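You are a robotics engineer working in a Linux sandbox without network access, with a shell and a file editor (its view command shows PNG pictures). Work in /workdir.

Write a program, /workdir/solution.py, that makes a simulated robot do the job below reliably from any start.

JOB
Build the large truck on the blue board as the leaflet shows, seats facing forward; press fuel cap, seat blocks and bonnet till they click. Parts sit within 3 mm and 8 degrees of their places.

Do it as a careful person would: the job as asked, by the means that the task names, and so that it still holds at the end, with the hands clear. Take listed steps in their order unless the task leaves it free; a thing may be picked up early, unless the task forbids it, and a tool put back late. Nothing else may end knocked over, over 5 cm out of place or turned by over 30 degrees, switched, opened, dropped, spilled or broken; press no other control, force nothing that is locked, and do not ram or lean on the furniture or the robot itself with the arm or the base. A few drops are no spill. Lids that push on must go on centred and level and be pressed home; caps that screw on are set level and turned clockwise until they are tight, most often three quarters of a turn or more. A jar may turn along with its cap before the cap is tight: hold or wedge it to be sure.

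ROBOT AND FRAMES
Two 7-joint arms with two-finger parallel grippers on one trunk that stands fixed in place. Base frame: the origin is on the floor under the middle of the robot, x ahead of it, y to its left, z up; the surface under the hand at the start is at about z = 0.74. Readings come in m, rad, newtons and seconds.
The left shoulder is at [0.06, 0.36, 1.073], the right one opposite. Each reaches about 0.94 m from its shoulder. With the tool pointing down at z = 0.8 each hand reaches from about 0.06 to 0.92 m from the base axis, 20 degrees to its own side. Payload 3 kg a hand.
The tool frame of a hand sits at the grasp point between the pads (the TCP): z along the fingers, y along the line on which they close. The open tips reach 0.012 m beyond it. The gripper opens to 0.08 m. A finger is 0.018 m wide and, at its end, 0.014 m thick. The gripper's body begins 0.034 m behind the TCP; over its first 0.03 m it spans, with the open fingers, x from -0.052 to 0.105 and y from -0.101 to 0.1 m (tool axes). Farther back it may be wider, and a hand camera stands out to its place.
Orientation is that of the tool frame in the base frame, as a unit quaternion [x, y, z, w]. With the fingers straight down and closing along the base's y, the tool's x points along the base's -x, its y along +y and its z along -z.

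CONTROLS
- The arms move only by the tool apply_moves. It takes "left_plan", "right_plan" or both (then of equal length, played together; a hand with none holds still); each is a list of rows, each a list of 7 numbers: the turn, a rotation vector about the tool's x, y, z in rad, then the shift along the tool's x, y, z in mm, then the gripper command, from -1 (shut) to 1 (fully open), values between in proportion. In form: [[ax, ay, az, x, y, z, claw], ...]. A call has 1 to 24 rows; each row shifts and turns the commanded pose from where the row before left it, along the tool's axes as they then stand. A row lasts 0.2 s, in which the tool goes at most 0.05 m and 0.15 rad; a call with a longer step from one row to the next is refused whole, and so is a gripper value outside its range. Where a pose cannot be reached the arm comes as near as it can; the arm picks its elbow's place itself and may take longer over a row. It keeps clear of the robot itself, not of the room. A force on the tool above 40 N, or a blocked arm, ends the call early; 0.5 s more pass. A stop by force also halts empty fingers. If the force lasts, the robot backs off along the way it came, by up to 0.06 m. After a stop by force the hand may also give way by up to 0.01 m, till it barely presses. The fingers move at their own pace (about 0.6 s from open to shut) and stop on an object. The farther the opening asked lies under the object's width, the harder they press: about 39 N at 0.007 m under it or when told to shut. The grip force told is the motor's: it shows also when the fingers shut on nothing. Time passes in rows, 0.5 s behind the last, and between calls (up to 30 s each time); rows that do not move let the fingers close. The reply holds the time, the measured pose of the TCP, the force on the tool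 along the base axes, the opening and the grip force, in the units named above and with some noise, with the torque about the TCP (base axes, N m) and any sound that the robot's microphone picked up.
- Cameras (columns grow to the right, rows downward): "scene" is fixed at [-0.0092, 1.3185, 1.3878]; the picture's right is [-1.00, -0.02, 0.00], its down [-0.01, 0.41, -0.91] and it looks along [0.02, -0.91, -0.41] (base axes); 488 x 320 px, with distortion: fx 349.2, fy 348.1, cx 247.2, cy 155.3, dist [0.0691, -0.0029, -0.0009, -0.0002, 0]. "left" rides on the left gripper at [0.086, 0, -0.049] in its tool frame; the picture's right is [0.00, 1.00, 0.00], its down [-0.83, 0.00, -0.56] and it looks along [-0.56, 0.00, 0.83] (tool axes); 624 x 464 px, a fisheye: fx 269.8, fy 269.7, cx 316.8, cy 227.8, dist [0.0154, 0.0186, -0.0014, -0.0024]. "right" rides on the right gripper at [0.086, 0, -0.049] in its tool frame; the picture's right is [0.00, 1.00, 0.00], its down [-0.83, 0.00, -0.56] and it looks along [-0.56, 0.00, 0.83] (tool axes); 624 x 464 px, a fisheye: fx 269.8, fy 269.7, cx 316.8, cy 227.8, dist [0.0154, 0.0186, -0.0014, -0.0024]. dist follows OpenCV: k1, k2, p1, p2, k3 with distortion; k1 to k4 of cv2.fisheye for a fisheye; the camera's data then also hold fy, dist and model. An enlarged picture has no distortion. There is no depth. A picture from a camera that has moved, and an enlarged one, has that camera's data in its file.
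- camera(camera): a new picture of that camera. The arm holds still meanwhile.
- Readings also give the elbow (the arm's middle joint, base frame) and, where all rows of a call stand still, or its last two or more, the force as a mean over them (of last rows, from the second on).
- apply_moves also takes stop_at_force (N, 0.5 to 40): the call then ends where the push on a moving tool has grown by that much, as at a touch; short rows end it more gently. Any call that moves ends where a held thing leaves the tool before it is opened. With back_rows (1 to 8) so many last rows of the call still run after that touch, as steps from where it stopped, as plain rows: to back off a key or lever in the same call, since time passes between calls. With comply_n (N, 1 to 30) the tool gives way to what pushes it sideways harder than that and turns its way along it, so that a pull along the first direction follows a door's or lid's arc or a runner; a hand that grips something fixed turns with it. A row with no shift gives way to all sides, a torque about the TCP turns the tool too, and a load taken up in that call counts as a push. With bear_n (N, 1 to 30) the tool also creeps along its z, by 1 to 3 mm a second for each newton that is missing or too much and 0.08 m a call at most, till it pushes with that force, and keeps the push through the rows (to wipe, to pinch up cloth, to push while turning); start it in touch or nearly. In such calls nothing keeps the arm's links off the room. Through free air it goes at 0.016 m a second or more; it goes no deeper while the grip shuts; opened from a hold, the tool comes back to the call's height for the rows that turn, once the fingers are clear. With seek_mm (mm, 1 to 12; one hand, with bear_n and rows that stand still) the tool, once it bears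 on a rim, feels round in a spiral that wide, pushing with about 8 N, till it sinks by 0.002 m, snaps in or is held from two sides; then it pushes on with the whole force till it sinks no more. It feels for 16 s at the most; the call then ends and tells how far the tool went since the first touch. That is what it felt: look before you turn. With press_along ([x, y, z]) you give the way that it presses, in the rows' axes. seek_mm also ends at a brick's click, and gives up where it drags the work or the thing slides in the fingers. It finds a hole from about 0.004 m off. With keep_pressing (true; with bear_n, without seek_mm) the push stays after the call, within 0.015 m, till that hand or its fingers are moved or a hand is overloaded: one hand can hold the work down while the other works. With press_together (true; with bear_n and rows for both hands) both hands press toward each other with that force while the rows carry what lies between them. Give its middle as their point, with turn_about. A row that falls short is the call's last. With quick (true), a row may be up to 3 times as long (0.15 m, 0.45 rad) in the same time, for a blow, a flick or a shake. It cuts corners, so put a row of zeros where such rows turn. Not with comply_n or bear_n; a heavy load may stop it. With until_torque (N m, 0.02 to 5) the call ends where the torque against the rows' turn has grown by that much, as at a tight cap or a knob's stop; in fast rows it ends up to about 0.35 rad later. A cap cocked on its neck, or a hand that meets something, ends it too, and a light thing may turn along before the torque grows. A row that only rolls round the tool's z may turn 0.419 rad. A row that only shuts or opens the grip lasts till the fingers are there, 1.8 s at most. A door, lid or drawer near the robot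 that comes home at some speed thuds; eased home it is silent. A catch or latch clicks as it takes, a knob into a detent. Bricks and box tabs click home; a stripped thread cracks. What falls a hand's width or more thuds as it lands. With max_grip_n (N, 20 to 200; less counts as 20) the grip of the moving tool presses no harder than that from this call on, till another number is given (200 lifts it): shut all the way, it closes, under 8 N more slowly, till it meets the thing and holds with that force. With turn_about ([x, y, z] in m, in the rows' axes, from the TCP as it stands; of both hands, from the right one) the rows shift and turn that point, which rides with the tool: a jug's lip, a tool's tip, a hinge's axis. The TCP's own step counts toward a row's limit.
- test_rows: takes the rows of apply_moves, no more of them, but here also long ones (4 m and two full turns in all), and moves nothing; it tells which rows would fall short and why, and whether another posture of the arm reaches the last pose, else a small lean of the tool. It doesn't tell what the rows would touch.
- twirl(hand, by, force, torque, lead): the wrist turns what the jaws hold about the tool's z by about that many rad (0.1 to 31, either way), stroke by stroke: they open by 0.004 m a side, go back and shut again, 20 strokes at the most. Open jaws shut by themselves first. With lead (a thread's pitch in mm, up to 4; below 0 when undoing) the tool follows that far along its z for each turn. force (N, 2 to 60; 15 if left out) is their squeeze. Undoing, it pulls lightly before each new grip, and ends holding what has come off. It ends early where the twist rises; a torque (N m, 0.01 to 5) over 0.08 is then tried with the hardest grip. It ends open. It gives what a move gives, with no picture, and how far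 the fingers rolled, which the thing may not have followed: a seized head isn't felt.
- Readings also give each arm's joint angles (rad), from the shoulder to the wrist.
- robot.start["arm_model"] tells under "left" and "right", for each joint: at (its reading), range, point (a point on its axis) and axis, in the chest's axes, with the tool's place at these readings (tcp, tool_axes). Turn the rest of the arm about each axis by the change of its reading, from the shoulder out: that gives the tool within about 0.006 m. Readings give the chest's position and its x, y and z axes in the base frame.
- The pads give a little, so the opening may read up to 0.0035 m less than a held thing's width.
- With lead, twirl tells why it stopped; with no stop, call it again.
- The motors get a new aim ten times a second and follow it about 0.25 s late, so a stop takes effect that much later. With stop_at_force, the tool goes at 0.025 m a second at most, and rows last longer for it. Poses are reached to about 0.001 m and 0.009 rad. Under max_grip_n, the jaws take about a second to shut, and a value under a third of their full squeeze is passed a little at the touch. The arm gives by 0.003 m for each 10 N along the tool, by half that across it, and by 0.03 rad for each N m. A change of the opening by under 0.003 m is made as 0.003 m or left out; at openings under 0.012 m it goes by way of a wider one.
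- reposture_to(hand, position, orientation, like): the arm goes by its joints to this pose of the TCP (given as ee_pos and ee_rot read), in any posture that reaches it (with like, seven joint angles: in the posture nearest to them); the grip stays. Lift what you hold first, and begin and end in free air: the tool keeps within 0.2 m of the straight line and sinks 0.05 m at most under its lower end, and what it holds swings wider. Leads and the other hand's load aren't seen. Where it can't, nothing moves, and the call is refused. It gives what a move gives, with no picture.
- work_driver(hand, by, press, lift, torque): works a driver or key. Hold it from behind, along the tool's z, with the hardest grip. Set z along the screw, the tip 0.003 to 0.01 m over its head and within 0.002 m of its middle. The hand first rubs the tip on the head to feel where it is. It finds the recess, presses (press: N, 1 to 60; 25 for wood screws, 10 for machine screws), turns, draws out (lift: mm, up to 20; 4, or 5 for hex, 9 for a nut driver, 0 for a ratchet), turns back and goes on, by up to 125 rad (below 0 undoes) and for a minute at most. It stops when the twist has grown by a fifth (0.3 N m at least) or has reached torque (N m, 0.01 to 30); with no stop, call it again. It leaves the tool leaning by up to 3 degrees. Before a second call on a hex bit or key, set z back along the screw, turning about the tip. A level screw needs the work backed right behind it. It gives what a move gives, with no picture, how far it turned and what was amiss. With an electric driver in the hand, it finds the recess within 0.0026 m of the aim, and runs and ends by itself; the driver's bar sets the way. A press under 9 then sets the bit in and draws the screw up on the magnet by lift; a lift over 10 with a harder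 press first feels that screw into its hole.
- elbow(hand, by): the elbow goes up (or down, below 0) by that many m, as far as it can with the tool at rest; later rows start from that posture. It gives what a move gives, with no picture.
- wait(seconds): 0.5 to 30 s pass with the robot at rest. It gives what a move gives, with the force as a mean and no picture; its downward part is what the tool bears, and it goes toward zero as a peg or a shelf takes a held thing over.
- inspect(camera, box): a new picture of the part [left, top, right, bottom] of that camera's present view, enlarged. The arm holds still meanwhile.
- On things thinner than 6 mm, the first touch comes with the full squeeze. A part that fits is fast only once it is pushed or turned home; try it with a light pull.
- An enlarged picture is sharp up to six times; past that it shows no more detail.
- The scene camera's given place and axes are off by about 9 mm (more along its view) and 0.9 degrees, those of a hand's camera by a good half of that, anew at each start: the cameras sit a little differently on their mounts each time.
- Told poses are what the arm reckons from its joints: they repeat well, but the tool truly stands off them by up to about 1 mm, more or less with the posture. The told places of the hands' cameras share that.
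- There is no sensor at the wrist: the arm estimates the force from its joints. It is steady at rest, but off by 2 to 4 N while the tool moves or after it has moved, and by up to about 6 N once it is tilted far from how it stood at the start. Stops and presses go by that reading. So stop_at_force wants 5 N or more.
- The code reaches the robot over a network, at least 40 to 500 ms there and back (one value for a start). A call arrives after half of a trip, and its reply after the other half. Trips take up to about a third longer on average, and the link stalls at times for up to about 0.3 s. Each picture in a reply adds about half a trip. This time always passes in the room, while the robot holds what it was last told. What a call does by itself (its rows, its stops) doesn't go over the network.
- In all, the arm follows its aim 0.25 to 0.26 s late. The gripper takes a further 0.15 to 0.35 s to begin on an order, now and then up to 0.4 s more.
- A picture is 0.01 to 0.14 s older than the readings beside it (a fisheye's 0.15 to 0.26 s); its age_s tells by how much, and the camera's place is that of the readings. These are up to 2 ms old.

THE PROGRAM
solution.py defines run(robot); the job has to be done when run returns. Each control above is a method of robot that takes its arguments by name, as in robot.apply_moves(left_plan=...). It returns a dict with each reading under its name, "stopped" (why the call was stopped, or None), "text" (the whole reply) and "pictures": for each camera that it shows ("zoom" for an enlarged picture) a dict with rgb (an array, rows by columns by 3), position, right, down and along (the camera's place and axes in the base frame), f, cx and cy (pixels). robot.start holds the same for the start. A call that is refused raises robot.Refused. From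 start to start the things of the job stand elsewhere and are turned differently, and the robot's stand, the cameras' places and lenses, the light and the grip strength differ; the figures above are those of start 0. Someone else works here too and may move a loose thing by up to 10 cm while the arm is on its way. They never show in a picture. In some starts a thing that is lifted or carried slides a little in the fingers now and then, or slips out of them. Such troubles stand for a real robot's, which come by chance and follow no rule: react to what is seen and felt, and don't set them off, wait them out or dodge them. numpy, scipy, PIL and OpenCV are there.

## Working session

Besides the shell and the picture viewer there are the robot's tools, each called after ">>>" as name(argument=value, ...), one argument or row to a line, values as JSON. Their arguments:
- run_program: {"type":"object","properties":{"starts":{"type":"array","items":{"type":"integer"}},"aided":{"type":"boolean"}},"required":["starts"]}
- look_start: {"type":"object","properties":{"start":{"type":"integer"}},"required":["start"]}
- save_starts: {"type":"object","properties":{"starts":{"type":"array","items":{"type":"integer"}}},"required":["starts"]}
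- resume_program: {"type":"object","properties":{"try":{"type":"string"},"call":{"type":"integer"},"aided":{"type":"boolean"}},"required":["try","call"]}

Start 0 reads:
t: 0.0
left_ee_pos: [0.5273, 0.4295, 1.0218]
left_ee_rot: [0.001, 1.0, 0.001, 0.0]
left_force: [0.0, 0.0, 0.0]
left_moment: [0.0, 0.0, 0.0]
left_opening: 0.0799
left_grip_force: 0.0
left_joint angles: [-0.169, -0.164, 0.021, 2.391, 0.003, 0.913, -0.152]
left_elbow: [0.09, 0.3629, 1.3982]
right_ee_pos: [0.6684, -0.1689, 1.0335]
right_ee_rot: [0.0, 1.0, 0.0, 0.0]
right_force: [0.0, 0.0, 0.0]
right_moment: [0.0, 0.0, 0.0]
right_opening: 0.0799
right_grip_force: 0.0
right_joint angles: [0.222, 0.304, 0.093, 1.763, -0.031, 1.077, 0.325]
right_elbow: [0.2268, -0.315, 1.3498]
chest position: [0.0001, -0.0001, 1.073]
chest axes: [[1.0, 0.0, 0.0], [0.0, 1.0, 0.0], [0.0, 0.0, 1.0]]
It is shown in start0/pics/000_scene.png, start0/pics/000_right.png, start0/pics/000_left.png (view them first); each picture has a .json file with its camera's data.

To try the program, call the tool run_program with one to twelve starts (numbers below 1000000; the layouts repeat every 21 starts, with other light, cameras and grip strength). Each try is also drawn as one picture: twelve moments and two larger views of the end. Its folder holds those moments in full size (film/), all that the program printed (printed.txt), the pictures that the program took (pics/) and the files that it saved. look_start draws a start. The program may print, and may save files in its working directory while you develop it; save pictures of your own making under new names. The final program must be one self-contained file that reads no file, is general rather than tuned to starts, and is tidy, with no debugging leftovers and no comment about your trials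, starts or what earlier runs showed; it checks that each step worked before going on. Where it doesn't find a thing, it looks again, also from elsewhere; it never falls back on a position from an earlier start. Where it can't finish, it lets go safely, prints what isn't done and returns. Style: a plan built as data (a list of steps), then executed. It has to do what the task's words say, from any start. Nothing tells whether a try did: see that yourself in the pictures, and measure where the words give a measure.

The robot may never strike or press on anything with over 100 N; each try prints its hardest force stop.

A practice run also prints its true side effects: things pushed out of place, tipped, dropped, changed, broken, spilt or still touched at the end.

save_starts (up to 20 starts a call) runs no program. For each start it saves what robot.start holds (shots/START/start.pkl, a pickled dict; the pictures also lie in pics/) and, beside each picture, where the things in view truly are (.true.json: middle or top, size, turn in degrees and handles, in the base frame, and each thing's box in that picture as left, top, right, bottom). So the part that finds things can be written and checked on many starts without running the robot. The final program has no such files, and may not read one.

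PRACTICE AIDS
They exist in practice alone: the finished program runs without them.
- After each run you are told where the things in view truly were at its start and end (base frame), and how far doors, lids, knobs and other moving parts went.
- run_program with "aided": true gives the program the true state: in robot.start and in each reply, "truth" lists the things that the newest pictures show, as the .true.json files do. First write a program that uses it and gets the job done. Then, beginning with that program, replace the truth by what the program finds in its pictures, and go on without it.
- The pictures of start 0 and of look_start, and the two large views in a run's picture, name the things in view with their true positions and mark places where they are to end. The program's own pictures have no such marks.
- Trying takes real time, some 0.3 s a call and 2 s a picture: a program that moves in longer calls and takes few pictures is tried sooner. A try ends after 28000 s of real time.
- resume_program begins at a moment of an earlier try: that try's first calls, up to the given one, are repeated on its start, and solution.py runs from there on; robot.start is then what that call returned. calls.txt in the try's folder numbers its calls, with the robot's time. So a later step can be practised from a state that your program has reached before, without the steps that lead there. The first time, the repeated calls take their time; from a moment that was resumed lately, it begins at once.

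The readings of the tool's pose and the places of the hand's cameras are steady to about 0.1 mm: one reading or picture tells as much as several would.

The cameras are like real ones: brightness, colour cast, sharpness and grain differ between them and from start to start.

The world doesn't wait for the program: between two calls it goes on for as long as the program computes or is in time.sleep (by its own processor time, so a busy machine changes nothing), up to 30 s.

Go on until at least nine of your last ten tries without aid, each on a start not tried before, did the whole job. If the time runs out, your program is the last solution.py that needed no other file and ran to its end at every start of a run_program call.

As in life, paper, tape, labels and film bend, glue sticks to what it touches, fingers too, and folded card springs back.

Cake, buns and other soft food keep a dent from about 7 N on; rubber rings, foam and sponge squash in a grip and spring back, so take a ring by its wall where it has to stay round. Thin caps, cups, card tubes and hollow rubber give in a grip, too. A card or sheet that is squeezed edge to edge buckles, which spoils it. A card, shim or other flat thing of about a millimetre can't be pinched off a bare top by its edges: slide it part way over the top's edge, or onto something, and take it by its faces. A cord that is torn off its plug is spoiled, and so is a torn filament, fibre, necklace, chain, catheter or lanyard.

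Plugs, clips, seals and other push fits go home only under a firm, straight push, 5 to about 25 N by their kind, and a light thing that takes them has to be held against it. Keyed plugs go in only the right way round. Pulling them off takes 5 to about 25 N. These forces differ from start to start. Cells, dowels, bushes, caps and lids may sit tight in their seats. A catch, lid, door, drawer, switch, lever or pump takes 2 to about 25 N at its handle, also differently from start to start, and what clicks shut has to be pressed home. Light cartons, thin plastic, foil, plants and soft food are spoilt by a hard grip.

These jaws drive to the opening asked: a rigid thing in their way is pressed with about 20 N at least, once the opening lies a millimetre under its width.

```bash
cd /workdir; ls -laR . | head -50; for f in start0/pics/*.json; do echo $f; cat $f; echo; done; nproc; free -g; python3 -c "import cv2, scipy, numpy; print(cv2.__version__, scipy.__version__, numpy.__version__)"; pip list 2>/dev/null
```

```text
.:
total 16
drwxr-xr-x  4 agent agent 4096 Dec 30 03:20 .
drwxr-xr-x 22 root  root  4096 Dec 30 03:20 ..
drwxr-xr-x  2 agent agent 4096 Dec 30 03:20 pics
drwxr-xr-x  3 agent agent 4096 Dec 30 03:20 start0

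./pics:
total 8
drwxr-xr-x 2 agent agent 4096 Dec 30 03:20 .
drwxr-xr-x 4 agent agent 4096 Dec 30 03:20 ..

./start0:
total 12
drwxr-xr-x 3 agent agent 4096 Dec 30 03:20 .
drwxr-xr-x 4 agent agent 4096 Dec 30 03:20 ..
drwxr-xr-x 2 agent agent 4096 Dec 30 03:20 pics

./start0/pics:
total 1068
drwxr-xr-x 2 agent agent   4096 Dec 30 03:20 .
drwxr-xr-x 3 agent agent   4096 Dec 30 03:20 ..
-rw-r--r-- 1 agent agent    271 Jan  1  1970 000_left.json
-rw-r--r-- 1 agent agent 391412 Jan  1  1970 000_left.png
-rw-r--r-- 1 agent agent    274 Jan  1  1970 000_right.json
-rw-r--r-- 1 agent agent 429258 Jan  1  1970 000_right.png
-rw-r--r-- 1 agent agent    278 Jan  1  1970 000_scene.json
-rw-r--r-- 1 agent agent 249244 Jan  1  1970 000_scene.png
start0/pics/000_left.json
{"position": [0.442, 0.4297, 1.0706], "right": [0.0007, 1.0, 0.0033], "down": [0.8272, -0.0024, 0.5619], "along": [0.5619, 0.0024, -0.8272], "f": 269.8, "cx": 316.8, "cy": 227.8, "fy": 269.7, "dist": [0.0154, 0.0186, -0.0014, -0.0024], "model": "fisheye", "age_s": 0.184}
start0/pics/000_right.json
{"position": [0.5826, -0.1689, 1.0825], "right": [-0.0011, 1.0, 0.0018], "down": [0.8275, -0.0001, 0.5614], "along": [0.5614, 0.0021, -0.8275], "f": 269.8, "cx": 316.8, "cy": 227.8, "fy": 269.7, "dist": [0.0154, 0.0186, -0.0014, -0.0024], "model": "fisheye", "age_s": 0.177}
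start0/pics/000_scene.json
{"position": [-0.0092, 1.3185, 1.3878], "right": [-0.9999, -0.017, 0.0], "down": [-0.007, 0.4119, -0.9112], "along": [0.0155, -0.9111, -0.4119], "f": 349.2, "cx": 247.2, "cy": 155.3, "fy": 348.1, "dist": [0.0691, -0.0029, -0.0009, -0.0002, 0], "model": "radial", "age_s": 0.022}
2
               total        used        free      shared  buff/cache   available
Mem:               3           0           3           0           0           3
Swap:              0           0           0
4.12.0 1.16.1 2.3.5
```

View /workdir/start0/pics/000_scene.png

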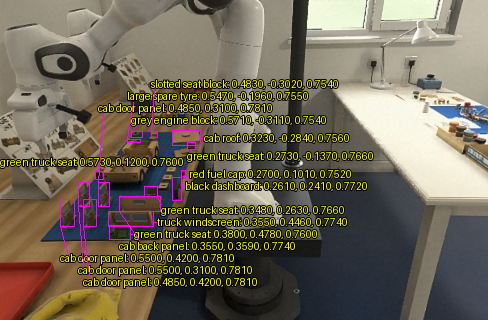

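View /workdir/start0/pics/000_right.png

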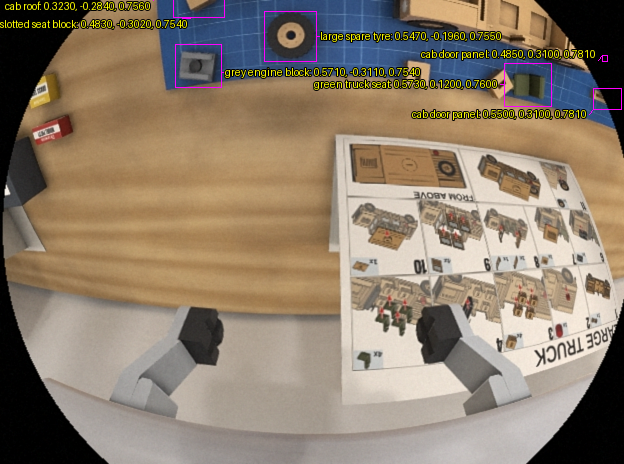

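View /workdir/start0/pics/000_left.png

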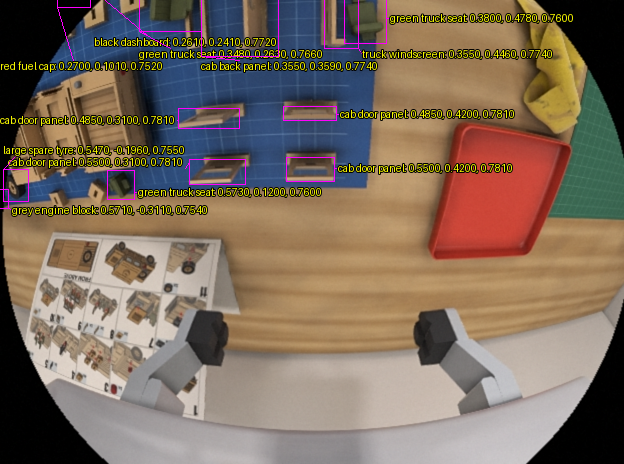

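>>> save_starts(
  starts=[0,1,2,3,4,5,6,7,8,9],
)

```text
shots/0: start.pkl, pics/000_scene.true.json, pics/000_right.true.json, pics/000_left.true.json
shots/1: start.pkl, pics/000_scene.true.json, pics/000_right.true.json, pics/000_left.true.json
shots/2: start.pkl, pics/000_scene.true.json, pics/000_right.true.json, pics/000_left.true.json
shots/3: start.pkl, pics/000_scene.true.json, pics/000_right.true.json, pics/000_left.true.json
shots/4: start.pkl, pics/000_scene.true.json, pics/000_right.true.json, pics/000_left.true.json
shots/5: start.pkl, pics/000_scene.true.json, pics/000_right.true.json, pics/000_left.true.json
shots/6: start.pkl, pics/000_scene.true.json, pics/000_right.true.json, pics/000_left.true.json
shots/7: start.pkl, pics/000_scene.true.json, pics/000_right.true.json, pics/000_left.true.json
shots/8: start.pkl, pics/000_scene.true.json, pics/000_right.true.json, pics/000_left.true.json
shots/9: start.pkl, pics/000_scene.true.json, pics/000_right.true.json, pics/000_left.true.json
```

>>> look_start(
  start=1,
)

```text
t: 0.0
left_ee_pos: [0.481, 0.2886, 1.0442]
left_ee_rot: [0.003, 1.0, 0.001, 0.0]
left_force: [0.0, 0.0, 0.0]
left_moment: [0.0, 0.0, 0.0]
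left_opening: 0.0801
left_grip_force: 0.2
left_joint angles: [0.07, -0.333, 0.096, 2.499, 0.037, 0.976, 0.134]
left_elbow: [0.0342, 0.354, 1.398]
right_ee_pos: [0.5952, -0.1538, 1.0912]
right_ee_rot: [0.0, 1.0, -0.001, 0.001]
right_force: [0.0, 0.0, 0.0]
right_moment: [0.0, 0.0, 0.0]
right_opening: 0.0801
right_grip_force: 0.0
right_joint angles: [0.288, 0.063, 0.082, 1.939, -0.007, 1.14, 0.374]
right_elbow: [0.156, -0.325, 1.383]
chest position: [-0.0, 0.0, 1.073]
chest axes: [[1.0, -0.0002, 0.0], [0.0002, 1.0, 0.0], [0.0, 0.0, 1.0]]
pictures: runs/002_start1/pics/000_scene.png, runs/002_start1/pics/000_right.png, runs/002_start1/pics/000_left.png
```

```bash
cd /workdir; cat shots/0/pics/000_scene.true.json; echo; ls shots/0/pics; python3 -c "
import pickle
d=pickle.load(open('shots/0/start.pkl','rb'))
for k,v in d.items():
    if k=='pictures':
        for c,p in v.items():
            print(c,{a:(b if a!='rgb' else b.shape) for a,b in p.items()})
    else: print(k,v)
"
```

```text
{"time_s": 0.0, "things": [{"name": "black dashboard", "centre": [0.261, 0.241, 0.772], "size": [0.028, 0.088, 0.053], "yaw": 14.0, "tilt": 0, "foot_top_z": [0.745, 0.798], "box": [172, 177, 181, 200]}, {"name": "green truck seat", "centre": [0.38, 0.478, 0.76], "size": [0.03, 0.032, 0.054], "yaw": 30.0, "tilt": 90, "foot_top_z": [0.745, 0.775], "box": [109, 225, 130, 239]}, {"name": "green truck seat", "centre": [0.348, 0.263, 0.766], "size": [0.03, 0.032, 0.054], "yaw": -98.0, "tilt": 66, "foot_top_z": [0.741, 0.791], "box": [144, 186, 157, 196]}, {"name": "green truck seat", "centre": [0.273, -0.137, 0.766], "size": [0.03, 0.032, 0.054], "yaw": -77.0, "tilt": 63, "foot_top_z": [0.741, 0.792], "box": [187, 142, 195, 149]}, {"name": "green truck seat", "centre": [0.573, 0.12, 0.76], "size":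 [0.03, 0.032, 0.054], "yaw": 94.0, "tilt": 90, "foot_top_z": [0.745, 0.775], "box": [95, 171, 103, 179]}, {"name": "grey engine block", "centre": [0.571, -0.311, 0.754], "size": [0.044, 0.034, 0.019], "yaw": 76.0, "tilt": 0, "foot_top_z": [0.745, 0.764], "box": [131, 131, 142, 137]}, {"name": "truck windscreen", "centre": [0.355, 0.446, 0.774], "size": [0.013, 0.12, 0.058], "yaw": -90.0, "tilt": 3, "foot_top_z": [0.744, 0.803], "box": [108, 211, 153, 226]}, {"name": "cab back panel", "centre": [0.355, 0.359, 0.774], "size": [0.013, 0.12, 0.058], "yaw": -90.0, "tilt": 3, "foot_top_z": [0.744, 0.803], "box": [119, 196, 160, 211]}, {"name": "cab door panel", "centre": [0.55, 0.42, 0.781], "size": [0.05, 0.004, 0.072], "yaw": -90.0, "tilt": 0, "foot_top_z": [0.745, 0.817], "box": [60, 199, 74, 226]}, {"name": "cab door panel", "centre": [0.55, 0.31, 0.781], "size": [0.05, 0.004, 0.072], "yaw": -90.0, "tilt": 0, "foot_top_z": [0.745, 0.817], "box": [78, 182, 89, 206]}, {"name": "cab door panel", "centre": [0.485, 0.42, 0.781], "size": [0.05, 0.004, 0.072], "yaw": -90.0, "tilt": 0, "foot_top_z": [0.745, 0.817], "box": [83, 199, 96, 226]}, {"name": "cab door panel", "centre": [0.485, 0.31, 0.781], "size": [0.05, 0.004, 0.072], "yaw": -90.0, "tilt": 0, "foot_top_z": [0.745, 0.817], "box": [98, 182, 109, 206]}, {"name": "cab roof", "centre": [0.323, -0.284, 0.756], "size": [0.144, 0.128, 0.022], "yaw": -78.0, "tilt": 0, "foot_top_z": [0.745, 0.767], "box": [172, 130, 200, 145]}, {"name": "large spare tyre", "centre": [0.547, -0.196, 0.755], "size": [0.052, 0.052, 0.02], "yaw": -86.0, "tilt": 0, "foot_top_z": [0.745, 0.765], "box": [127, 139, 140, 142]}, {"name": "red fuel cap", "centre": [0.27, 0.101, 0.752], "size": [0.017, 0.017, 0.014], "yaw": 36.0, "tilt": 0, "foot_top_z": [0.745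, 0.759], "box": [181, 170, 185, 176]}, {"name": "slotted seat block", "centre": [0.483, -0.302, 0.754], "size": [0.028, 0.03, 0.018], "yaw": -72.0, "tilt": 0, "foot_top_z": [0.745, 0.763], "box": [151, 131, 157, 137]}]}
000_left.json
000_left.png
000_left.true.json
000_right.json
000_right.png
000_right.true.json
000_scene.json
000_scene.png
000_scene.true.json
stopped None
text t: 0.0
left_ee_pos: [0.5273, 0.4295, 1.0218]
left_ee_rot: [0.001, 1.0, 0.001, 0.0]
left_force: [0.0, 0.0, 0.0]
left_moment: [0.0, 0.0, 0.0]
left_opening: 0.0799
left_grip_force: 0.0
left_joint angles: [-0.169, -0.164, 0.021, 2.391, 0.003, 0.913, -0.152]
left_elbow: [0.09, 0.3629, 1.3982]
right_ee_pos: [0.6684, -0.1689, 1.0335]
right_ee_rot: [0.0, 1.0, 0.0, 0.0]
right_force: [0.0, 0.0, 0.0]
right_moment: [0.0, 0.0, 0.0]
right_opening: 0.0799
right_grip_force: 0.0
right_joint angles: [0.222, 0.304, 0.093, 1.763, -0.031, 1.077, 0.325]
right_elbow: [0.2268, -0.315, 1.3498]
chest position: [0.0001, -0.0001, 1.073]
chest axes: [[1.0, 0.0, 0.0], [0.0, 1.0, 0.0], [0.0, 0.0, 1.0]]
t 0.0
left_ee_pos [0.5273, 0.4295, 1.0218]
left_ee_rot [0.001, 1.0, 0.001, 0.0]
left_force [0.0, 0.0, 0.0]
left_moment [0.0, 0.0, 0.0]
left_opening 0.0799
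left_grip_force 0.0
left_joint angles [-0.169, -0.164, 0.021, 2.391, 0.003, 0.913, -0.152]
left_elbow [0.09, 0.3629, 1.3982]
right_ee_pos [0.6684, -0.1689, 1.0335]
right_ee_rot [0.0, 1.0, 0.0, 0.0]
right_force [0.0, 0.0, 0.0]
right_moment [0.0, 0.0, 0.0]
right_opening 0.0799
right_grip_force 0.0
right_joint angles [0.222, 0.304, 0.093, 1.763, -0.031, 1.077, 0.325]
right_elbow [0.2268, -0.315, 1.3498]
chest position [0.0001, -0.0001, 1.073]
chest axes [[1.0, 0.0, 0.0], [0.0, 1.0, 0.0], [0.0, 0.0, 1.0]]
scene {'position': array([-0.0092,  1.3185,  1.3878]), 'right': array([-0.9999, -0.017 ,  0.    ]), 'down': array([-0.007 ,  0.4119, -0.9112]), 'along': array([ 0.0155, -0.9111, -0.4119]), 'f': 349.2, 'cx': 247.2, 'cy': 155.3, 'fy': 348.1, 'dist': array([ 0.0691, -0.0029, -0.0009, -0.0002,  0.    ]), 'model': 'radial', 'age_s': 0.022, 'rgb': (320, 488, 3)}
right {'position': array([ 0.5826, -0.1689,  1.0825]), 'right': array([-0.0011,  1.    ,  0.0018]), 'down': array([ 8.275e-01, -1.000e-04,  5.614e-01]), 'along': array([ 0.5614,  0.0021, -0.8275]), 'f': 269.8, 'cx': 316.8, 'cy': 227.8, 'fy': 269.7, 'dist': array([ 0.0154,  0.0186, -0.0014, -0.0024]), 'model': 'fisheye', 'age_s': 0.177, 'rgb': (464, 624, 3)}
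left {'position': array([0.442 , 0.4297, 1.0706]), 'right': array([7.0e-04, 1.0e+00, 3.3e-03]), 'down': array([ 0.8272, -0.0024,  0.5619]), 'along': array([ 0.5619,  0.0024, -0.8272]), 'f': 269.8, 'cx': 316.8, 'cy': 227.8, 'fy': 269.7, 'dist': array([ 0.0154,  0.0186, -0.0014, -0.0024]), 'model': 'fisheye', 'age_s': 0.184, 'rgb': (464, 624, 3)}
arm_model {'left': {'at': [-0.1693, -0.16336, 0.02164, 2.39162, 0.00332, 0.91316, -0.15167], 'range': [[-2.86234, 2.86234], [-1.72788, 1.72788], [-2.86234, 2.86234], [0.10472, 3.03687], [-2.86234, 2.86234], [-0.57596, 3.12414], [-3.64774, 2.07694]], 'point': [[0.06, 0.36, 0.0], [0.06, 0.36, 0.0], [0.0094, 0.3513, 0.3118], [0.0899, 0.3633, 0.3252], [0.4403, 0.4161, 0.1558], [0.4403, 0.4161, 0.1558], [0.5273, 0.4294, 0.0488]], 'axis': [[0.0, 0.0, -1.0], [-0.1684, 0.9857, 0.0], [0.1603, 0.0274, -0.9867], [-0.1474, 0.9891, 0.0035], [-0.7826, -0.1188, 0.6111], [-0.1494, 0.9888, 0.0009], [0.0, -0.0009, 1.0]], 'slides': [False, False, False, False, False, False, False], 'tcp': [0.5273, 0.4295, -0.0512], 'tool_axes': [[-1.0, 0.0018, 0.0], [0.0018, 1.0, 0.0009], [0.0, 0.0009, -1.0]]}, 'right': {'at': [0.22235, 0.30369, 0.0918, 1.76296, -0.03159, 1.07704, 0.32498], 'range': [[-2.86234, 2.86234], [-1.72788, 1.72788], [-2.86234, 2.86234], [0.10472, 3.03687], [-2.86234, 2.86234], [-0.57596, 3.12414], [-3.64774, 2.07694]], 'point': [[0.06, -0.36, 0.0], [0.06, -0.36, 0.0], [0.1522, -0.3392, 0.3015], [0.227, -0.3145, 0.277], [0.5852, -0.1966, 0.1674], [0.5852, -0.1966, 0.1674], [0.6686, -0.1686, 0.0603]], 'axis': [[0.0, 0.0, 1.0], [-0.2205, 0.9754, 0.0], [0.2917, 0.0659, 0.9542], [-0.3048, 0.952, 0.0274], [0.8343, 0.2808, -0.4745], [-0.3192, 0.9477, -0.0004], [-0.0004, -0.0006, -1.0]], 'slides': [False, False, False, False, False, False, False],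 'tcp': [0.6686, -0.1687, -0.0397], 'tool_axes': [[-1.0, 0.0, 0.0004], [0.0, 1.0, -0.0006], [-0.0004, -0.0006, -1.0]]}}
```

View /workdir/runs/002_start1/pics/000_scene.png

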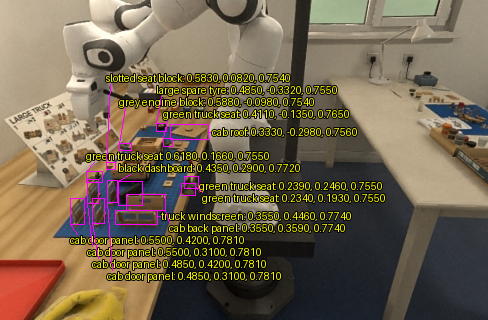

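View /workdir/runs/002_start1/pics/000_right.png

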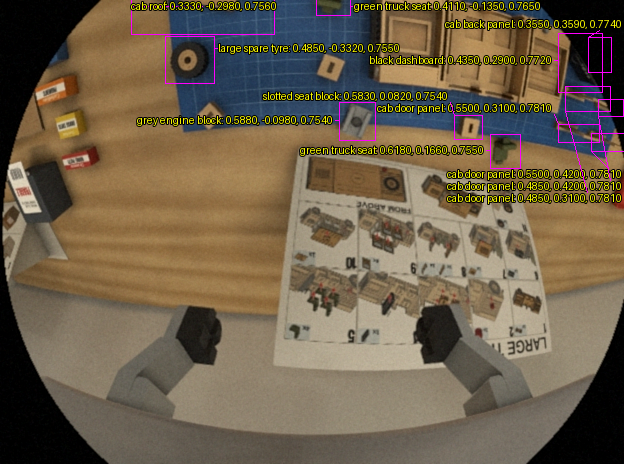

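```bash
mkdir -p /workdir/dev && cd /workdir && cat > dev/base.py <<'EOF'
import numpy as np, cv2, pickle, time
from scipy.spatial.transform import Rotation as Rot

def pose(r, hand):
    return np.array(r[hand+'_ee_pos'], float), Rot.from_quat(r[hand+'_ee_rot']).as_matrix()

def down(yaw=0.0, pitch=0.0):
    R = np.diag([-1.0, 1.0, -1.0])
    return Rot.from_euler('z', yaw).as_matrix() @ R @ Rot.from_euler('y', pitch).as_matrix()

def rows_between(p0, R0, p1, R1, grip, step=0.045, turn=0.14):
    rv = Rot.from_matrix(R0.T @ R1).as_rotvec()
    n = int(max(1, np.ceil(np.linalg.norm(p1-p0)/step), np.ceil(np.linalg.norm(rv)/turn)))
    rows = []
    R = R0
    for i in range(n):
        d = R.T @ (p1-p0)/n*1000
        rows.append([*map(float, rv/n), *map(float, d), grip])
        R = R @ Rot.from_rotvec(rv/n).as_matrix()
    return rows

class Bot:
    def __init__(s, robot):
        s.r = robot; s.last = robot.start; s.n = 0
    def go(s, hand, p, R, grip=1.0, **kw):
        p0, R0 = pose(s.last, hand)
        rows = rows_between(p0, R0, np.array(p, float), R, grip)
        for i in range(0, len(rows), 24):
            s.last = s.r.apply_moves(**{hand+'_plan': rows[i:i+24]}, **kw)
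        p2, R2 = pose(s.last, hand)
        print('go', hand, np.round(p,4), 'err', np.round((p2-p)*1000,1), np.round(Rot.from_matrix(R.T@R2).as_rotvec(),3), s.last['stopped'], list(s.last.get('pictures',{}).keys()))
        return s.last
    def save(s, name, r):
        pickle.dump(r, open(name+'.pkl','wb'))
    def cam(s, hand, name):
        r = s.r.camera(camera=hand); s.save(name, r); return r
    def zoom(s, hand, box, name):
        r = s.r.inspect(camera=hand, box=list(map(int,box))); s.save(name, r); return r
    def camto(s, hand, c, yaw, pitch):
        R = down(yaw, pitch)
        return s.go(hand, np.array(c) - R @ np.array([0.086,0,-0.049]), R)
EOF
cat dev/base.py > solution.py; cat >> solution.py <<'EOF'

def run(robot):
    b = Bot(robot)
    b.camto('right', [0.52, 0.0, 1.08], 0, 0.0)
    r = b.cam('right', 'leaf')
    print(r['text'])
    print({k:(v if k!='rgb' else v.shape) for k,v in r['pictures']['right'].items()})
    r = b.zoom('right', [160,100,470,340], 'leafz')
    print(r['text'])
    print({k:(v if k!='rgb' else v.shape) for k,v in r['pictures']['zoom'].items()})
    b.camto('right', [0.42, 0.0, 1.12], 0, 0.59)
    b.cam('right', 'top')
    b.zoom('right', [160,100,470,340], 'topz')
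    b.camto('right', [0.42, -0.2, 1.08], 0, 0.59)
    b.cam('right', 'top2')
    b.camto('left', [0.42, 0.3, 1.08], 0, 0.59)
    b.cam('left', 'top3')
EOF
```

```text
(no output)
```

>>> run_program(
  starts=[0],
  aided=true,
)

```text
start 0: the program ran to its end; ended at 7 s after 10 calls; force stops 0; side effects: none; picture: runs/003_start0/film.png
truly, at the start (base frame, m): black dashboard middle [0.261, 0.241, 0.772], turned 14.0 degrees; green truck seat middle [0.38, 0.478, 0.76], turned 30.0 degrees; green truck seat middle [0.348, 0.263, 0.766], turned -98.0 degrees; green truck seat middle [0.273, -0.137, 0.766], turned -77.0 degrees; green truck seat middle [0.573, 0.12, 0.76], turned 94.0 degrees; grey engine block middle [0.571, -0.311, 0.754], turned 76.0 degrees; truck windscreen middle [0.355, 0.446, 0.774], turned -90.0 degrees; cab back panel middle [0.355, 0.359, 0.774], turned -90.0 degrees; cab door panel middle [0.55, 0.42, 0.781], turned -90.0 degrees; cab door panel middle [0.55, 0.31, 0.781], turned -90.0 degrees; cab door panel middle [0.485, 0.42, 0.781], turned -90.0 degrees; cab door panel middle [0.485, 0.31, 0.781], turned -90.0 degrees; cab roof middle [0.323, -0.284, 0.756], turned -78.0 degrees; large spare tyre middle [0.547, -0.196, 0.755], turned -86.0 degrees; red fuel cap middle [0.27, 0.101, 0.752], turned 36.0 degrees; slotted seat block middle [0.483, -0.302, 0.754], turned -72.0 degrees
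truly, at the end (base frame, m): black dashboard middle [0.261, 0.241, 0.772], turned 14.0 degrees; green truck seat middle [0.38, 0.478, 0.76], turned 30.0 degrees; green truck seat middle [0.348, 0.263, 0.766], turned -98.0 degrees; green truck seat middle [0.273, -0.137, 0.766], turned -77.0 degrees; green truck seat middle [0.573, 0.12, 0.76], turned 94.0 degrees; grey engine block middle [0.571, -0.311, 0.754], turned 76.0 degrees; truck windscreen middle [0.355, 0.446, 0.774], turned -90.0 degrees; cab back panel middle [0.355, 0.359, 0.774], turned -90.0 degrees; cab door panel middle [0.55, 0.42, 0.781], turned -90.0 degrees; cab door panel middle [0.55, 0.31, 0.781], turned -90.0 degrees; cab door panel middle [0.485, 0.42, 0.781], turned -90.0 degrees; cab door panel middle [0.485, 0.31, 0.781], turned -90.0 degrees; cab roof middle [0.323, -0.284, 0.756], turned -78.0 degrees; large spare tyre middle [0.547, -0.196, 0.755], turned -86.0 degrees; red fuel cap middle [0.27, 0.101, 0.752], turned 36.0 degrees; slotted seat block middle [0.483, -0.302, 0.754], turned -72.0 degrees
go right [0.606 0.    1.031] err [-0.1 -0.1 -0.6] [0.004 0.    0.002] None []
taken
{'position': array([5.1980e-01, 3.0000e-04, 1.0794e+00]), 'right': array([-8.e-04,  1.e+00,  1.e-04]), 'down': array([8.276e-01, 6.000e-04, 5.614e-01]), 'along': array([ 5.614e-01,  5.000e-04, -8.275e-01]), 'f': 269.8, 'cx': 316.8, 'cy': 227.8, 'fy': 269.7, 'dist': array([ 0.0154,  0.0186, -0.0014, -0.0024]), 'model': 'fisheye', 'age_s': 0.183, 'rgb': (464, 624, 3)}
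1.66 times; it has an f, cx and cy of its own
{'position': array([ 5.1970e-01, -1.0000e-04,  1.0798e+00]), 'right': array([-0.0014,  1.    ,  0.001 ]), 'down': array([8.273e-01, 6.000e-04, 5.618e-01]), 'along': array([ 0.5618,  0.0016, -0.8273]), 'f': 447.4, 'cx': 316.4, 'cy': 329.9, 'age_s': 0.157, 'rgb': (624, 624, 3)}
go right [0.4642 0.     1.0314] err [ 0.1 -0.4  0.9] [ 0.    -0.003  0.   ] None []
go right [ 0.4642 -0.2     0.9914] err [ 0.3  0.4 -1.2] [-0.008  0.    -0.002] None []
go left [0.4642 0.3    0.9914] err [-0.5 -0.3  0.5] [0.001 0.    0.002] None []
```

```bash
cd /workdir; ls -R runs/003_start0; cat runs/003_start0/calls.txt; python3 -c "
import pickle
d=pickle.load(open('runs/003_start0/top.pkl','rb'))
print(d.keys())
for t in d['truth']: print(t)
"
```

```text
runs/003_start0:
calls.txt
film
film.png
leaf.pkl
leafz.pkl
pics
printed.txt
solution.py
top.pkl
top2.pkl
top3.pkl
topz.pkl

runs/003_start0/film:
00_0s.png
01_0s.png
02_0s.png
03_5s.png
04_5s.png
05_5s.png
06_5s.png
07_5s.png
08_5s.png
09_7s.png
10_7s.png
11_7s.png

runs/003_start0/pics:
000_left.json
000_left.png
000_right.json
000_right.png
000_scene.json
000_scene.png
002_right.json
002_right.png
003_zoom.json
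003_zoom.png
005_right.json
005_right.png
006_zoom.json
006_zoom.png
009_right.json
009_right.png
011_left.json
011_left.png
1 1.6 s apply_moves
2 1.7 s camera
3 1.8 s inspect
4 3.5 s apply_moves
5 3.6 s camera
6 3.7 s inspect
7 5.4 s apply_moves
8 5.5 s camera
9 7.1 s apply_moves
10 7.2 s camera
dict_keys(['stopped', 'text', 'taken', 'truth', 'pictures'])
{'name': 'black dashboard', 'centre': [0.261, 0.241, 0.772], 'size': [0.028, 0.088, 0.053], 'yaw': 14.0, 'tilt': 0, 'foot_top_z': [0.745, 0.798]}
{'name': 'green truck seat', 'centre': [0.38, 0.478, 0.76], 'size': [0.03, 0.032, 0.054], 'yaw': 30.0, 'tilt': 90, 'foot_top_z': [0.745, 0.775]}
{'name': 'green truck seat', 'centre': [0.348, 0.263, 0.766], 'size': [0.03, 0.032, 0.054], 'yaw': -98.0, 'tilt': 66, 'foot_top_z': [0.741, 0.791]}
{'name': 'green truck seat', 'centre': [0.273, -0.137, 0.766], 'size': [0.03, 0.032, 0.054], 'yaw': -77.0, 'tilt': 63, 'foot_top_z': [0.741, 0.792]}
{'name': 'green truck seat', 'centre': [0.573, 0.12, 0.76], 'size': [0.03, 0.032, 0.054], 'yaw': 94.0, 'tilt': 90, 'foot_top_z': [0.745, 0.775]}
{'name': 'grey engine block', 'centre': [0.571, -0.311, 0.754], 'size': [0.044, 0.034, 0.019], 'yaw': 76.0, 'tilt': 0, 'foot_top_z': [0.745, 0.764]}
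{'name': 'truck windscreen', 'centre': [0.355, 0.446, 0.774], 'size': [0.013, 0.12, 0.058], 'yaw': -90.0, 'tilt': 3, 'foot_top_z': [0.744, 0.803]}
{'name': 'cab back panel', 'centre': [0.355, 0.359, 0.774], 'size': [0.013, 0.12, 0.058], 'yaw': -90.0, 'tilt': 3, 'foot_top_z': [0.744, 0.803]}
{'name': 'cab door panel', 'centre': [0.55, 0.42, 0.781], 'size': [0.05, 0.004, 0.072], 'yaw': -90.0, 'tilt': 0, 'foot_top_z': [0.745, 0.817]}
{'name': 'cab door panel', 'centre': [0.55, 0.31, 0.781], 'size': [0.05, 0.004, 0.072], 'yaw': -90.0, 'tilt': 0, 'foot_top_z': [0.745, 0.817]}
{'name': 'cab door panel', 'centre': [0.485, 0.42, 0.781], 'size': [0.05, 0.004, 0.072], 'yaw': -90.0, 'tilt': 0, 'foot_top_z': [0.745, 0.817]}
{'name': 'cab door panel', 'centre': [0.485, 0.31, 0.781], 'size': [0.05, 0.004, 0.072], 'yaw': -90.0, 'tilt': 0, 'foot_top_z': [0.745, 0.817]}
{'name': 'cab roof', 'centre': [0.323, -0.284, 0.756], 'size': [0.144, 0.128, 0.022], 'yaw': -78.0, 'tilt': 0, 'foot_top_z': [0.745, 0.767]}
{'name': 'large spare tyre', 'centre': [0.547, -0.196, 0.755], 'size': [0.052, 0.052, 0.02], 'yaw': -86.0, 'tilt': 0, 'foot_top_z': [0.745, 0.765]}
{'name': 'red fuel cap', 'centre': [0.27, 0.101, 0.752], 'size': [0.017, 0.017, 0.014], 'yaw': 36.0, 'tilt': 0, 'foot_top_z': [0.745, 0.759]}
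{'name': 'slotted seat block', 'centre': [0.483, -0.302, 0.754], 'size': [0.028, 0.03, 0.018], 'yaw': -72.0, 'tilt': 0, 'foot_top_z': [0.745, 0.763]}
```

View /workdir/runs/003_start0/film.png

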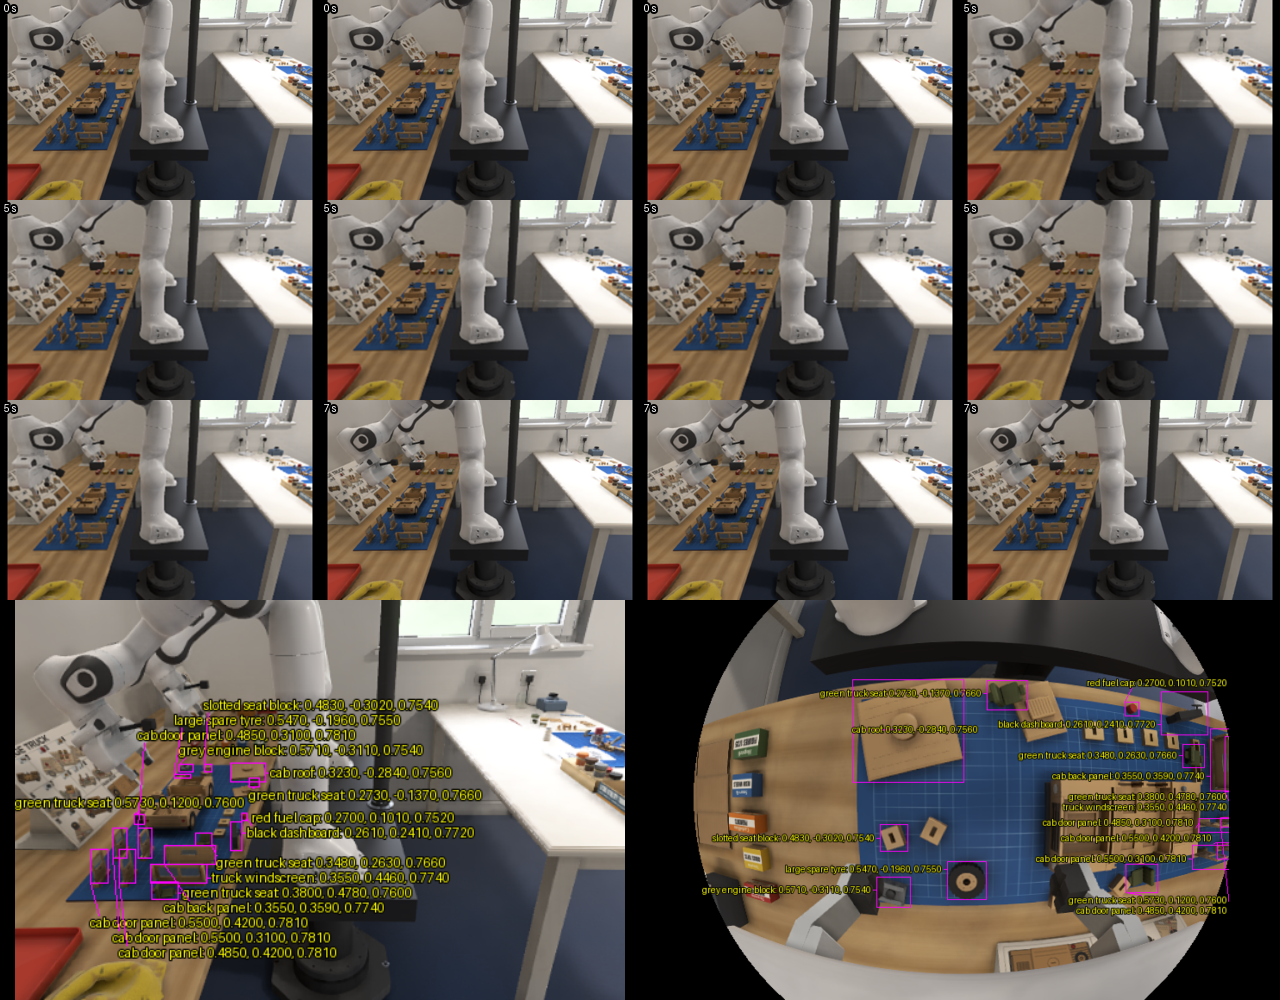

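```bash
cd /workdir; cat > dev/v.py <<'EOF'
import sys, cv2, numpy as np
# v.py out scale rot files...
out, sc, rot = sys.argv[1], float(sys.argv[2]), int(sys.argv[3])
ims=[cv2.imread(f) for f in sys.argv[4:]]
ims=[cv2.resize(np.rot90(i,rot).copy(),None,fx=sc,fy=sc,interpolation=cv2.INTER_CUBIC if sc>1 else cv2.INTER_AREA) for i in ims]
h=max(i.shape[0] for i in ims); w=max(i.shape[1] for i in ims)
n=len(ims); cols=1 if n==1 else 2 if n<=4 else 3 if n<=9 else 4
rows=(n+cols-1)//cols
S=np.zeros((rows*h,cols*w,3),np.uint8)
for k,i in enumerate(ims):
    S[k//cols*h:k//cols*h+i.shape[0],k%cols*w:k%cols*w+i.shape[1]]=i
cv2.imwrite(out,S)
EOF
python3 dev/v.py /tmp/a.png 1.8 2 runs/003_start0/pics/003_zoom.png; python3 dev/v.py /tmp/b.png 1.2 2 runs/003_start0/pics/005_right.png runs/003_start0/pics/006_zoom.png runs/003_start0/pics/009_right.png runs/003_start0/pics/011_left.png
```

```text
(no output)
```

View /tmp/a.png

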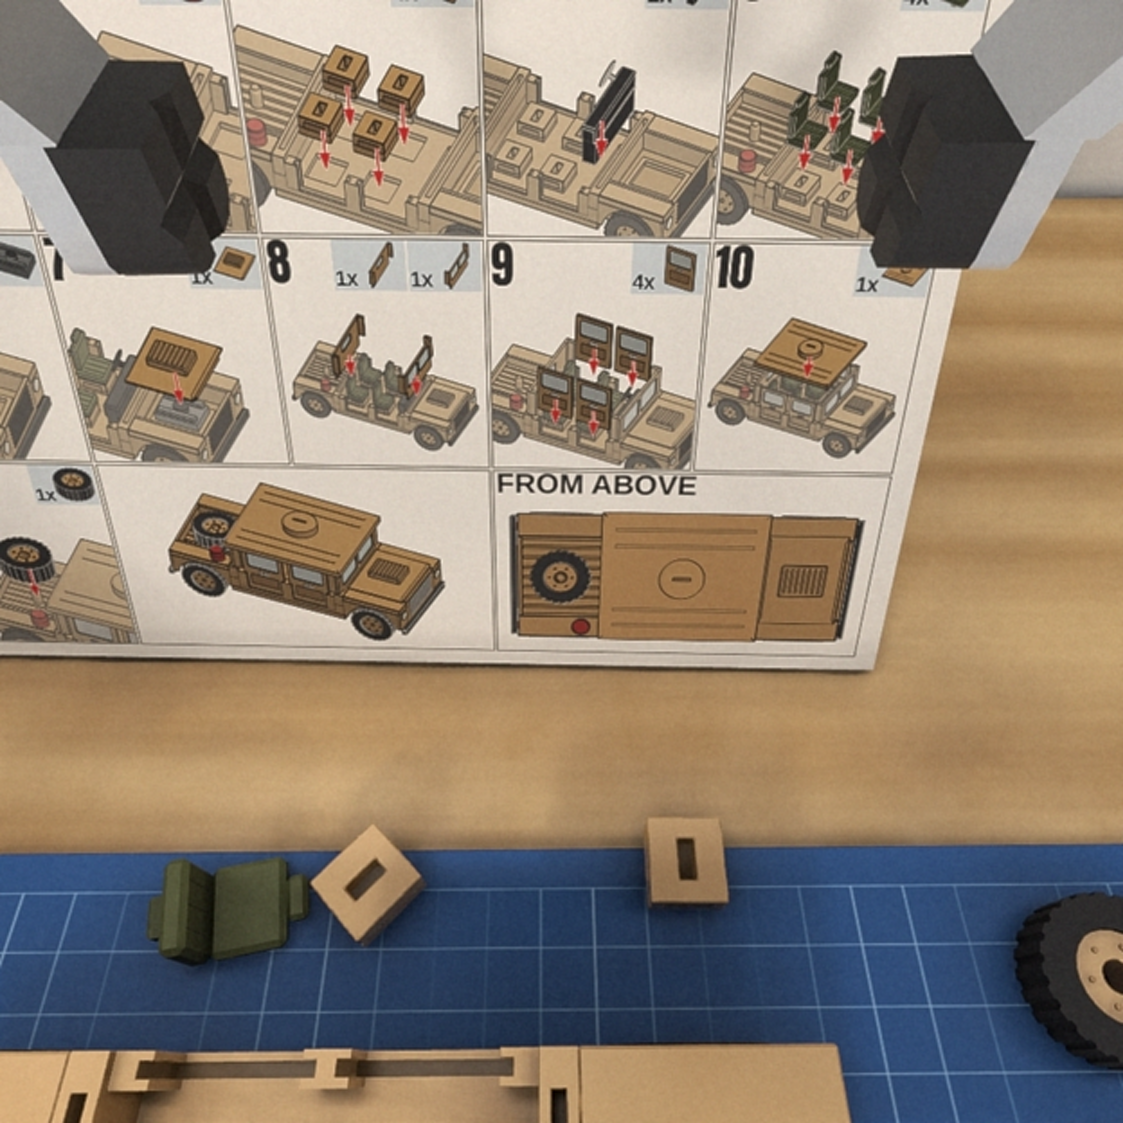

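View /tmp/b.png

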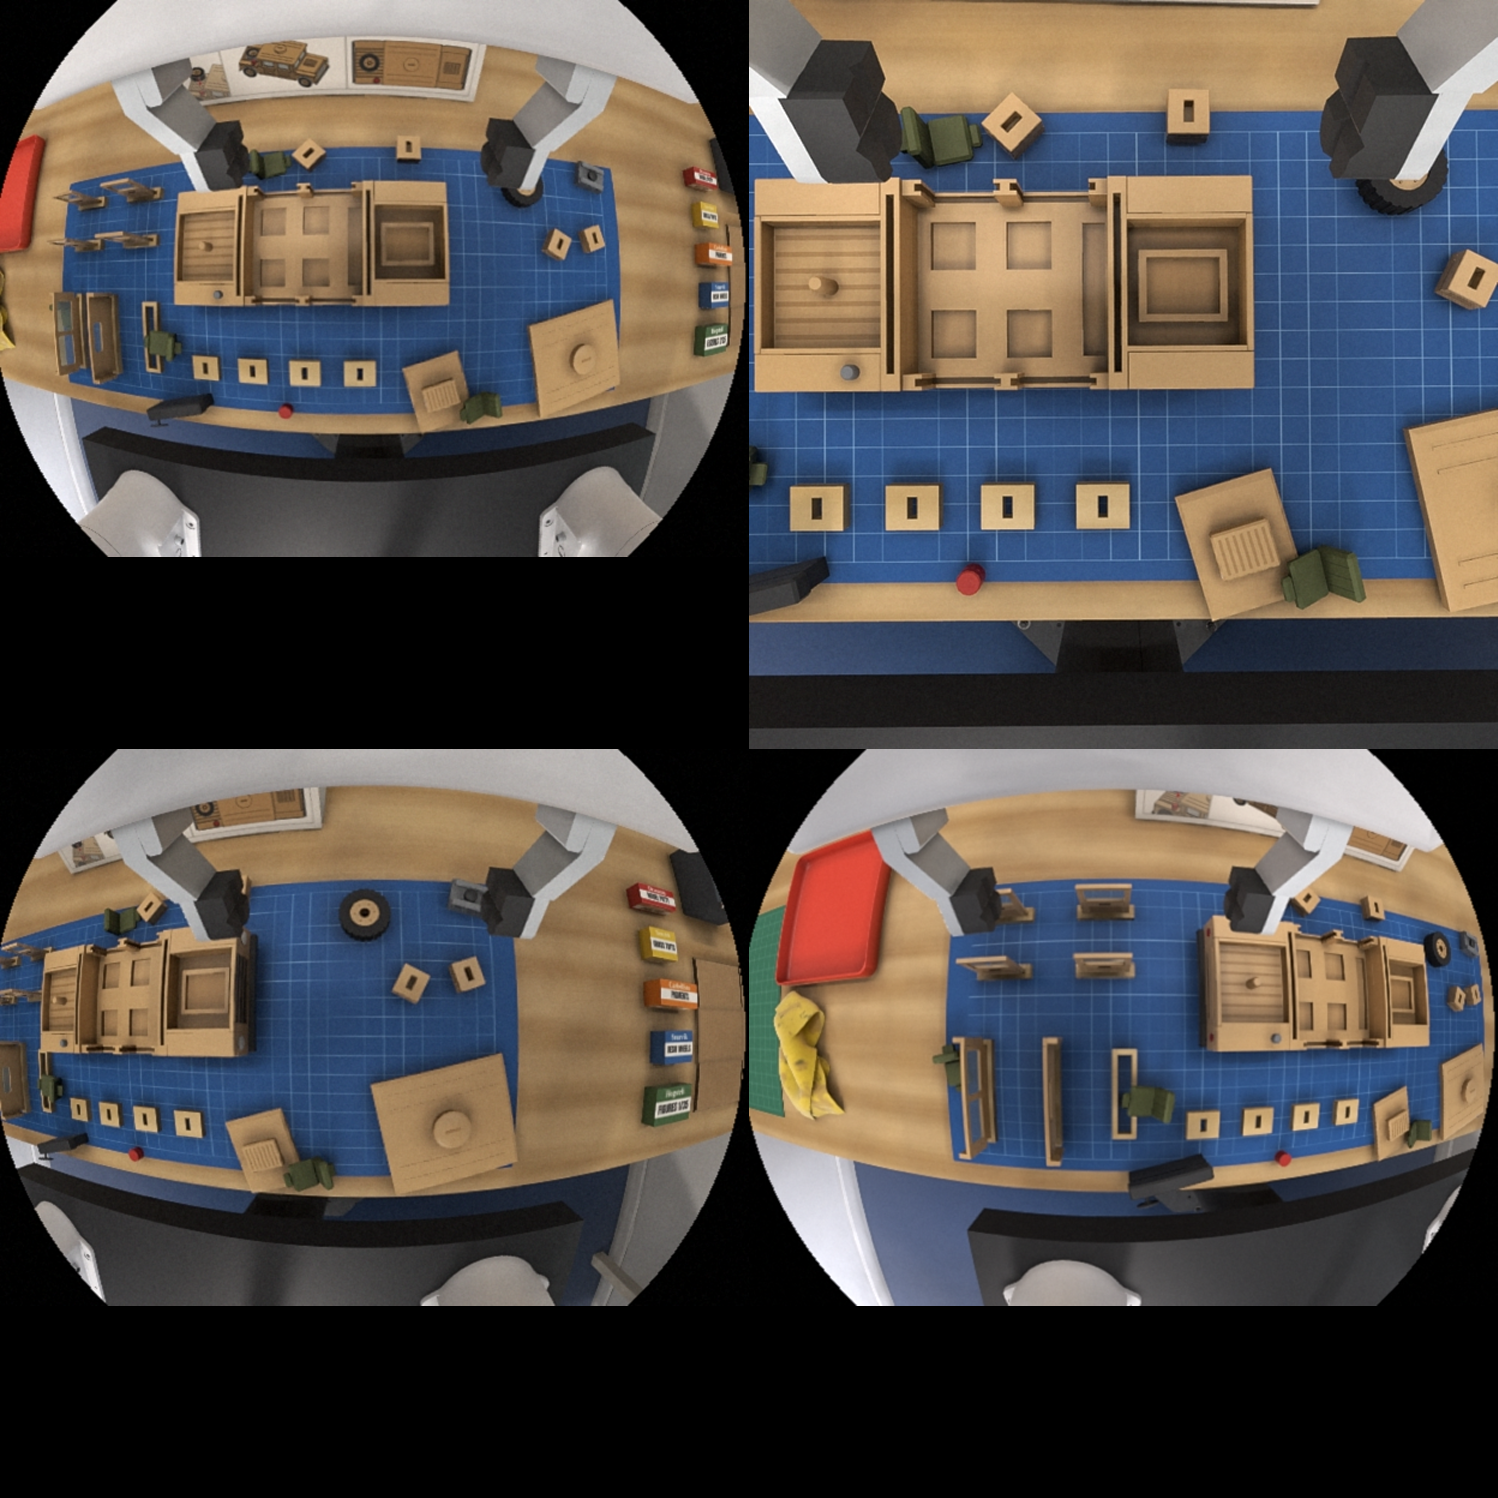

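```bash
cd /workdir; cat >> dev/base.py <<'EOF'

def project(pic, P):
    P = np.atleast_2d(P) - pic['position']
    x, y, z = P @ pic['right'], P @ pic['down'], P @ pic['along']
    if pic.get('model') == 'fisheye':
        r = np.hypot(x, y); th = np.arctan2(r, z); k = pic['dist']; t2 = th*th
        d = th*(1+t2*(k[0]+t2*(k[1]+t2*(k[2]+t2*k[3]))))/np.maximum(r,1e-9)
        return np.stack([pic['cx']+pic['f']*x*d, pic['cy']+pic['fy']*y*d], -1)
    return np.stack([pic['cx']+pic['f']*x/z, pic['cy']+pic.get('fy',pic['f'])*y/z], -1)
EOF
cat dev/base.py > solution.py; cat >> solution.py <<'EOF'

def run(robot):
    b = Bot(robot)
    b.camto('right', [0.50, 0.02, 1.08], 0, -0.35)
    r = b.cam('right', 'leaf')
    for i,box in enumerate([[317,140,457,280],[177,140,317,280],[317,40,457,180],[177,40,317,180]]):
        b.zoom('right', box, 'leafz%d'%i)
EOF
```

```text
(no output)
```

>>> run_program(
  starts=[0],
)

```text
start 0: the program ran to its end; ended at 2 s after 6 calls; force stops 0; side effects: none; picture: runs/004_start0/film.png
truly, at the start (base frame, m): black dashboard middle [0.261, 0.241, 0.772], turned 14.0 degrees; green truck seat middle [0.38, 0.478, 0.76], turned 30.0 degrees; green truck seat middle [0.348, 0.263, 0.766], turned -98.0 degrees; green truck seat middle [0.273, -0.137, 0.766], turned -77.0 degrees; green truck seat middle [0.573, 0.12, 0.76], turned 94.0 degrees; grey engine block middle [0.571, -0.311, 0.754], turned 76.0 degrees; truck windscreen middle [0.355, 0.446, 0.774], turned -90.0 degrees; cab back panel middle [0.355, 0.359, 0.774], turned -90.0 degrees; cab door panel middle [0.55, 0.42, 0.781], turned -90.0 degrees; cab door panel middle [0.55, 0.31, 0.781], turned -90.0 degrees; cab door panel middle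 [0.485, 0.42, 0.781], turned -90.0 degrees; cab door panel middle [0.485, 0.31, 0.781], turned -90.0 degrees; cab roof middle [0.323, -0.284, 0.756], turned -78.0 degrees; large spare tyre middle [0.547, -0.196, 0.755], turned -86.0 degrees; red fuel cap middle [0.27, 0.101, 0.752], turned 36.0 degrees; slotted seat block middle [0.483, -0.302, 0.754], turned -72.0 degrees
truly, at the end (base frame, m): black dashboard middle [0.261, 0.241, 0.772], turned 14.0 degrees; green truck seat middle [0.38, 0.478, 0.76], turned 30.0 degrees; green truck seat middle [0.348, 0.263, 0.766], turned -98.0 degrees; green truck seat middle [0.273, -0.137, 0.766], turned -77.0 degrees; green truck seat middle [0.573, 0.12, 0.76], turned 94.0 degrees; grey engine block middle [0.571, -0.311, 0.754], turned 76.0 degrees; truck windscreen middle [0.355, 0.446, 0.774], turned -90.0 degrees; cab back panel middle [0.355, 0.359, 0.774], turned -90.0 degrees; cab door panel middle [0.55, 0.42, 0.781], turned -90.0 degrees; cab door panel middle [0.55, 0.31, 0.781], turned -90.0 degrees; cab door panel middle [0.485, 0.42, 0.781], turned -90.0 degrees; cab door panel middle [0.485, 0.31, 0.781], turned -90.0 degrees; cab roof middle [0.323, -0.284, 0.756], turned -78.0 degrees; large spare tyre middle [0.547, -0.196, 0.755], turned -86.0 degrees; red fuel cap middle [0.27, 0.101, 0.752], turned 36.0 degrees; slotted seat block middle [0.483, -0.302, 0.754], turned -72.0 degrees
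go right [0.5976 0.02   1.0635] err [ 0.1  0.3 -0.9] [ 0.    -0.002  0.   ] None []
```

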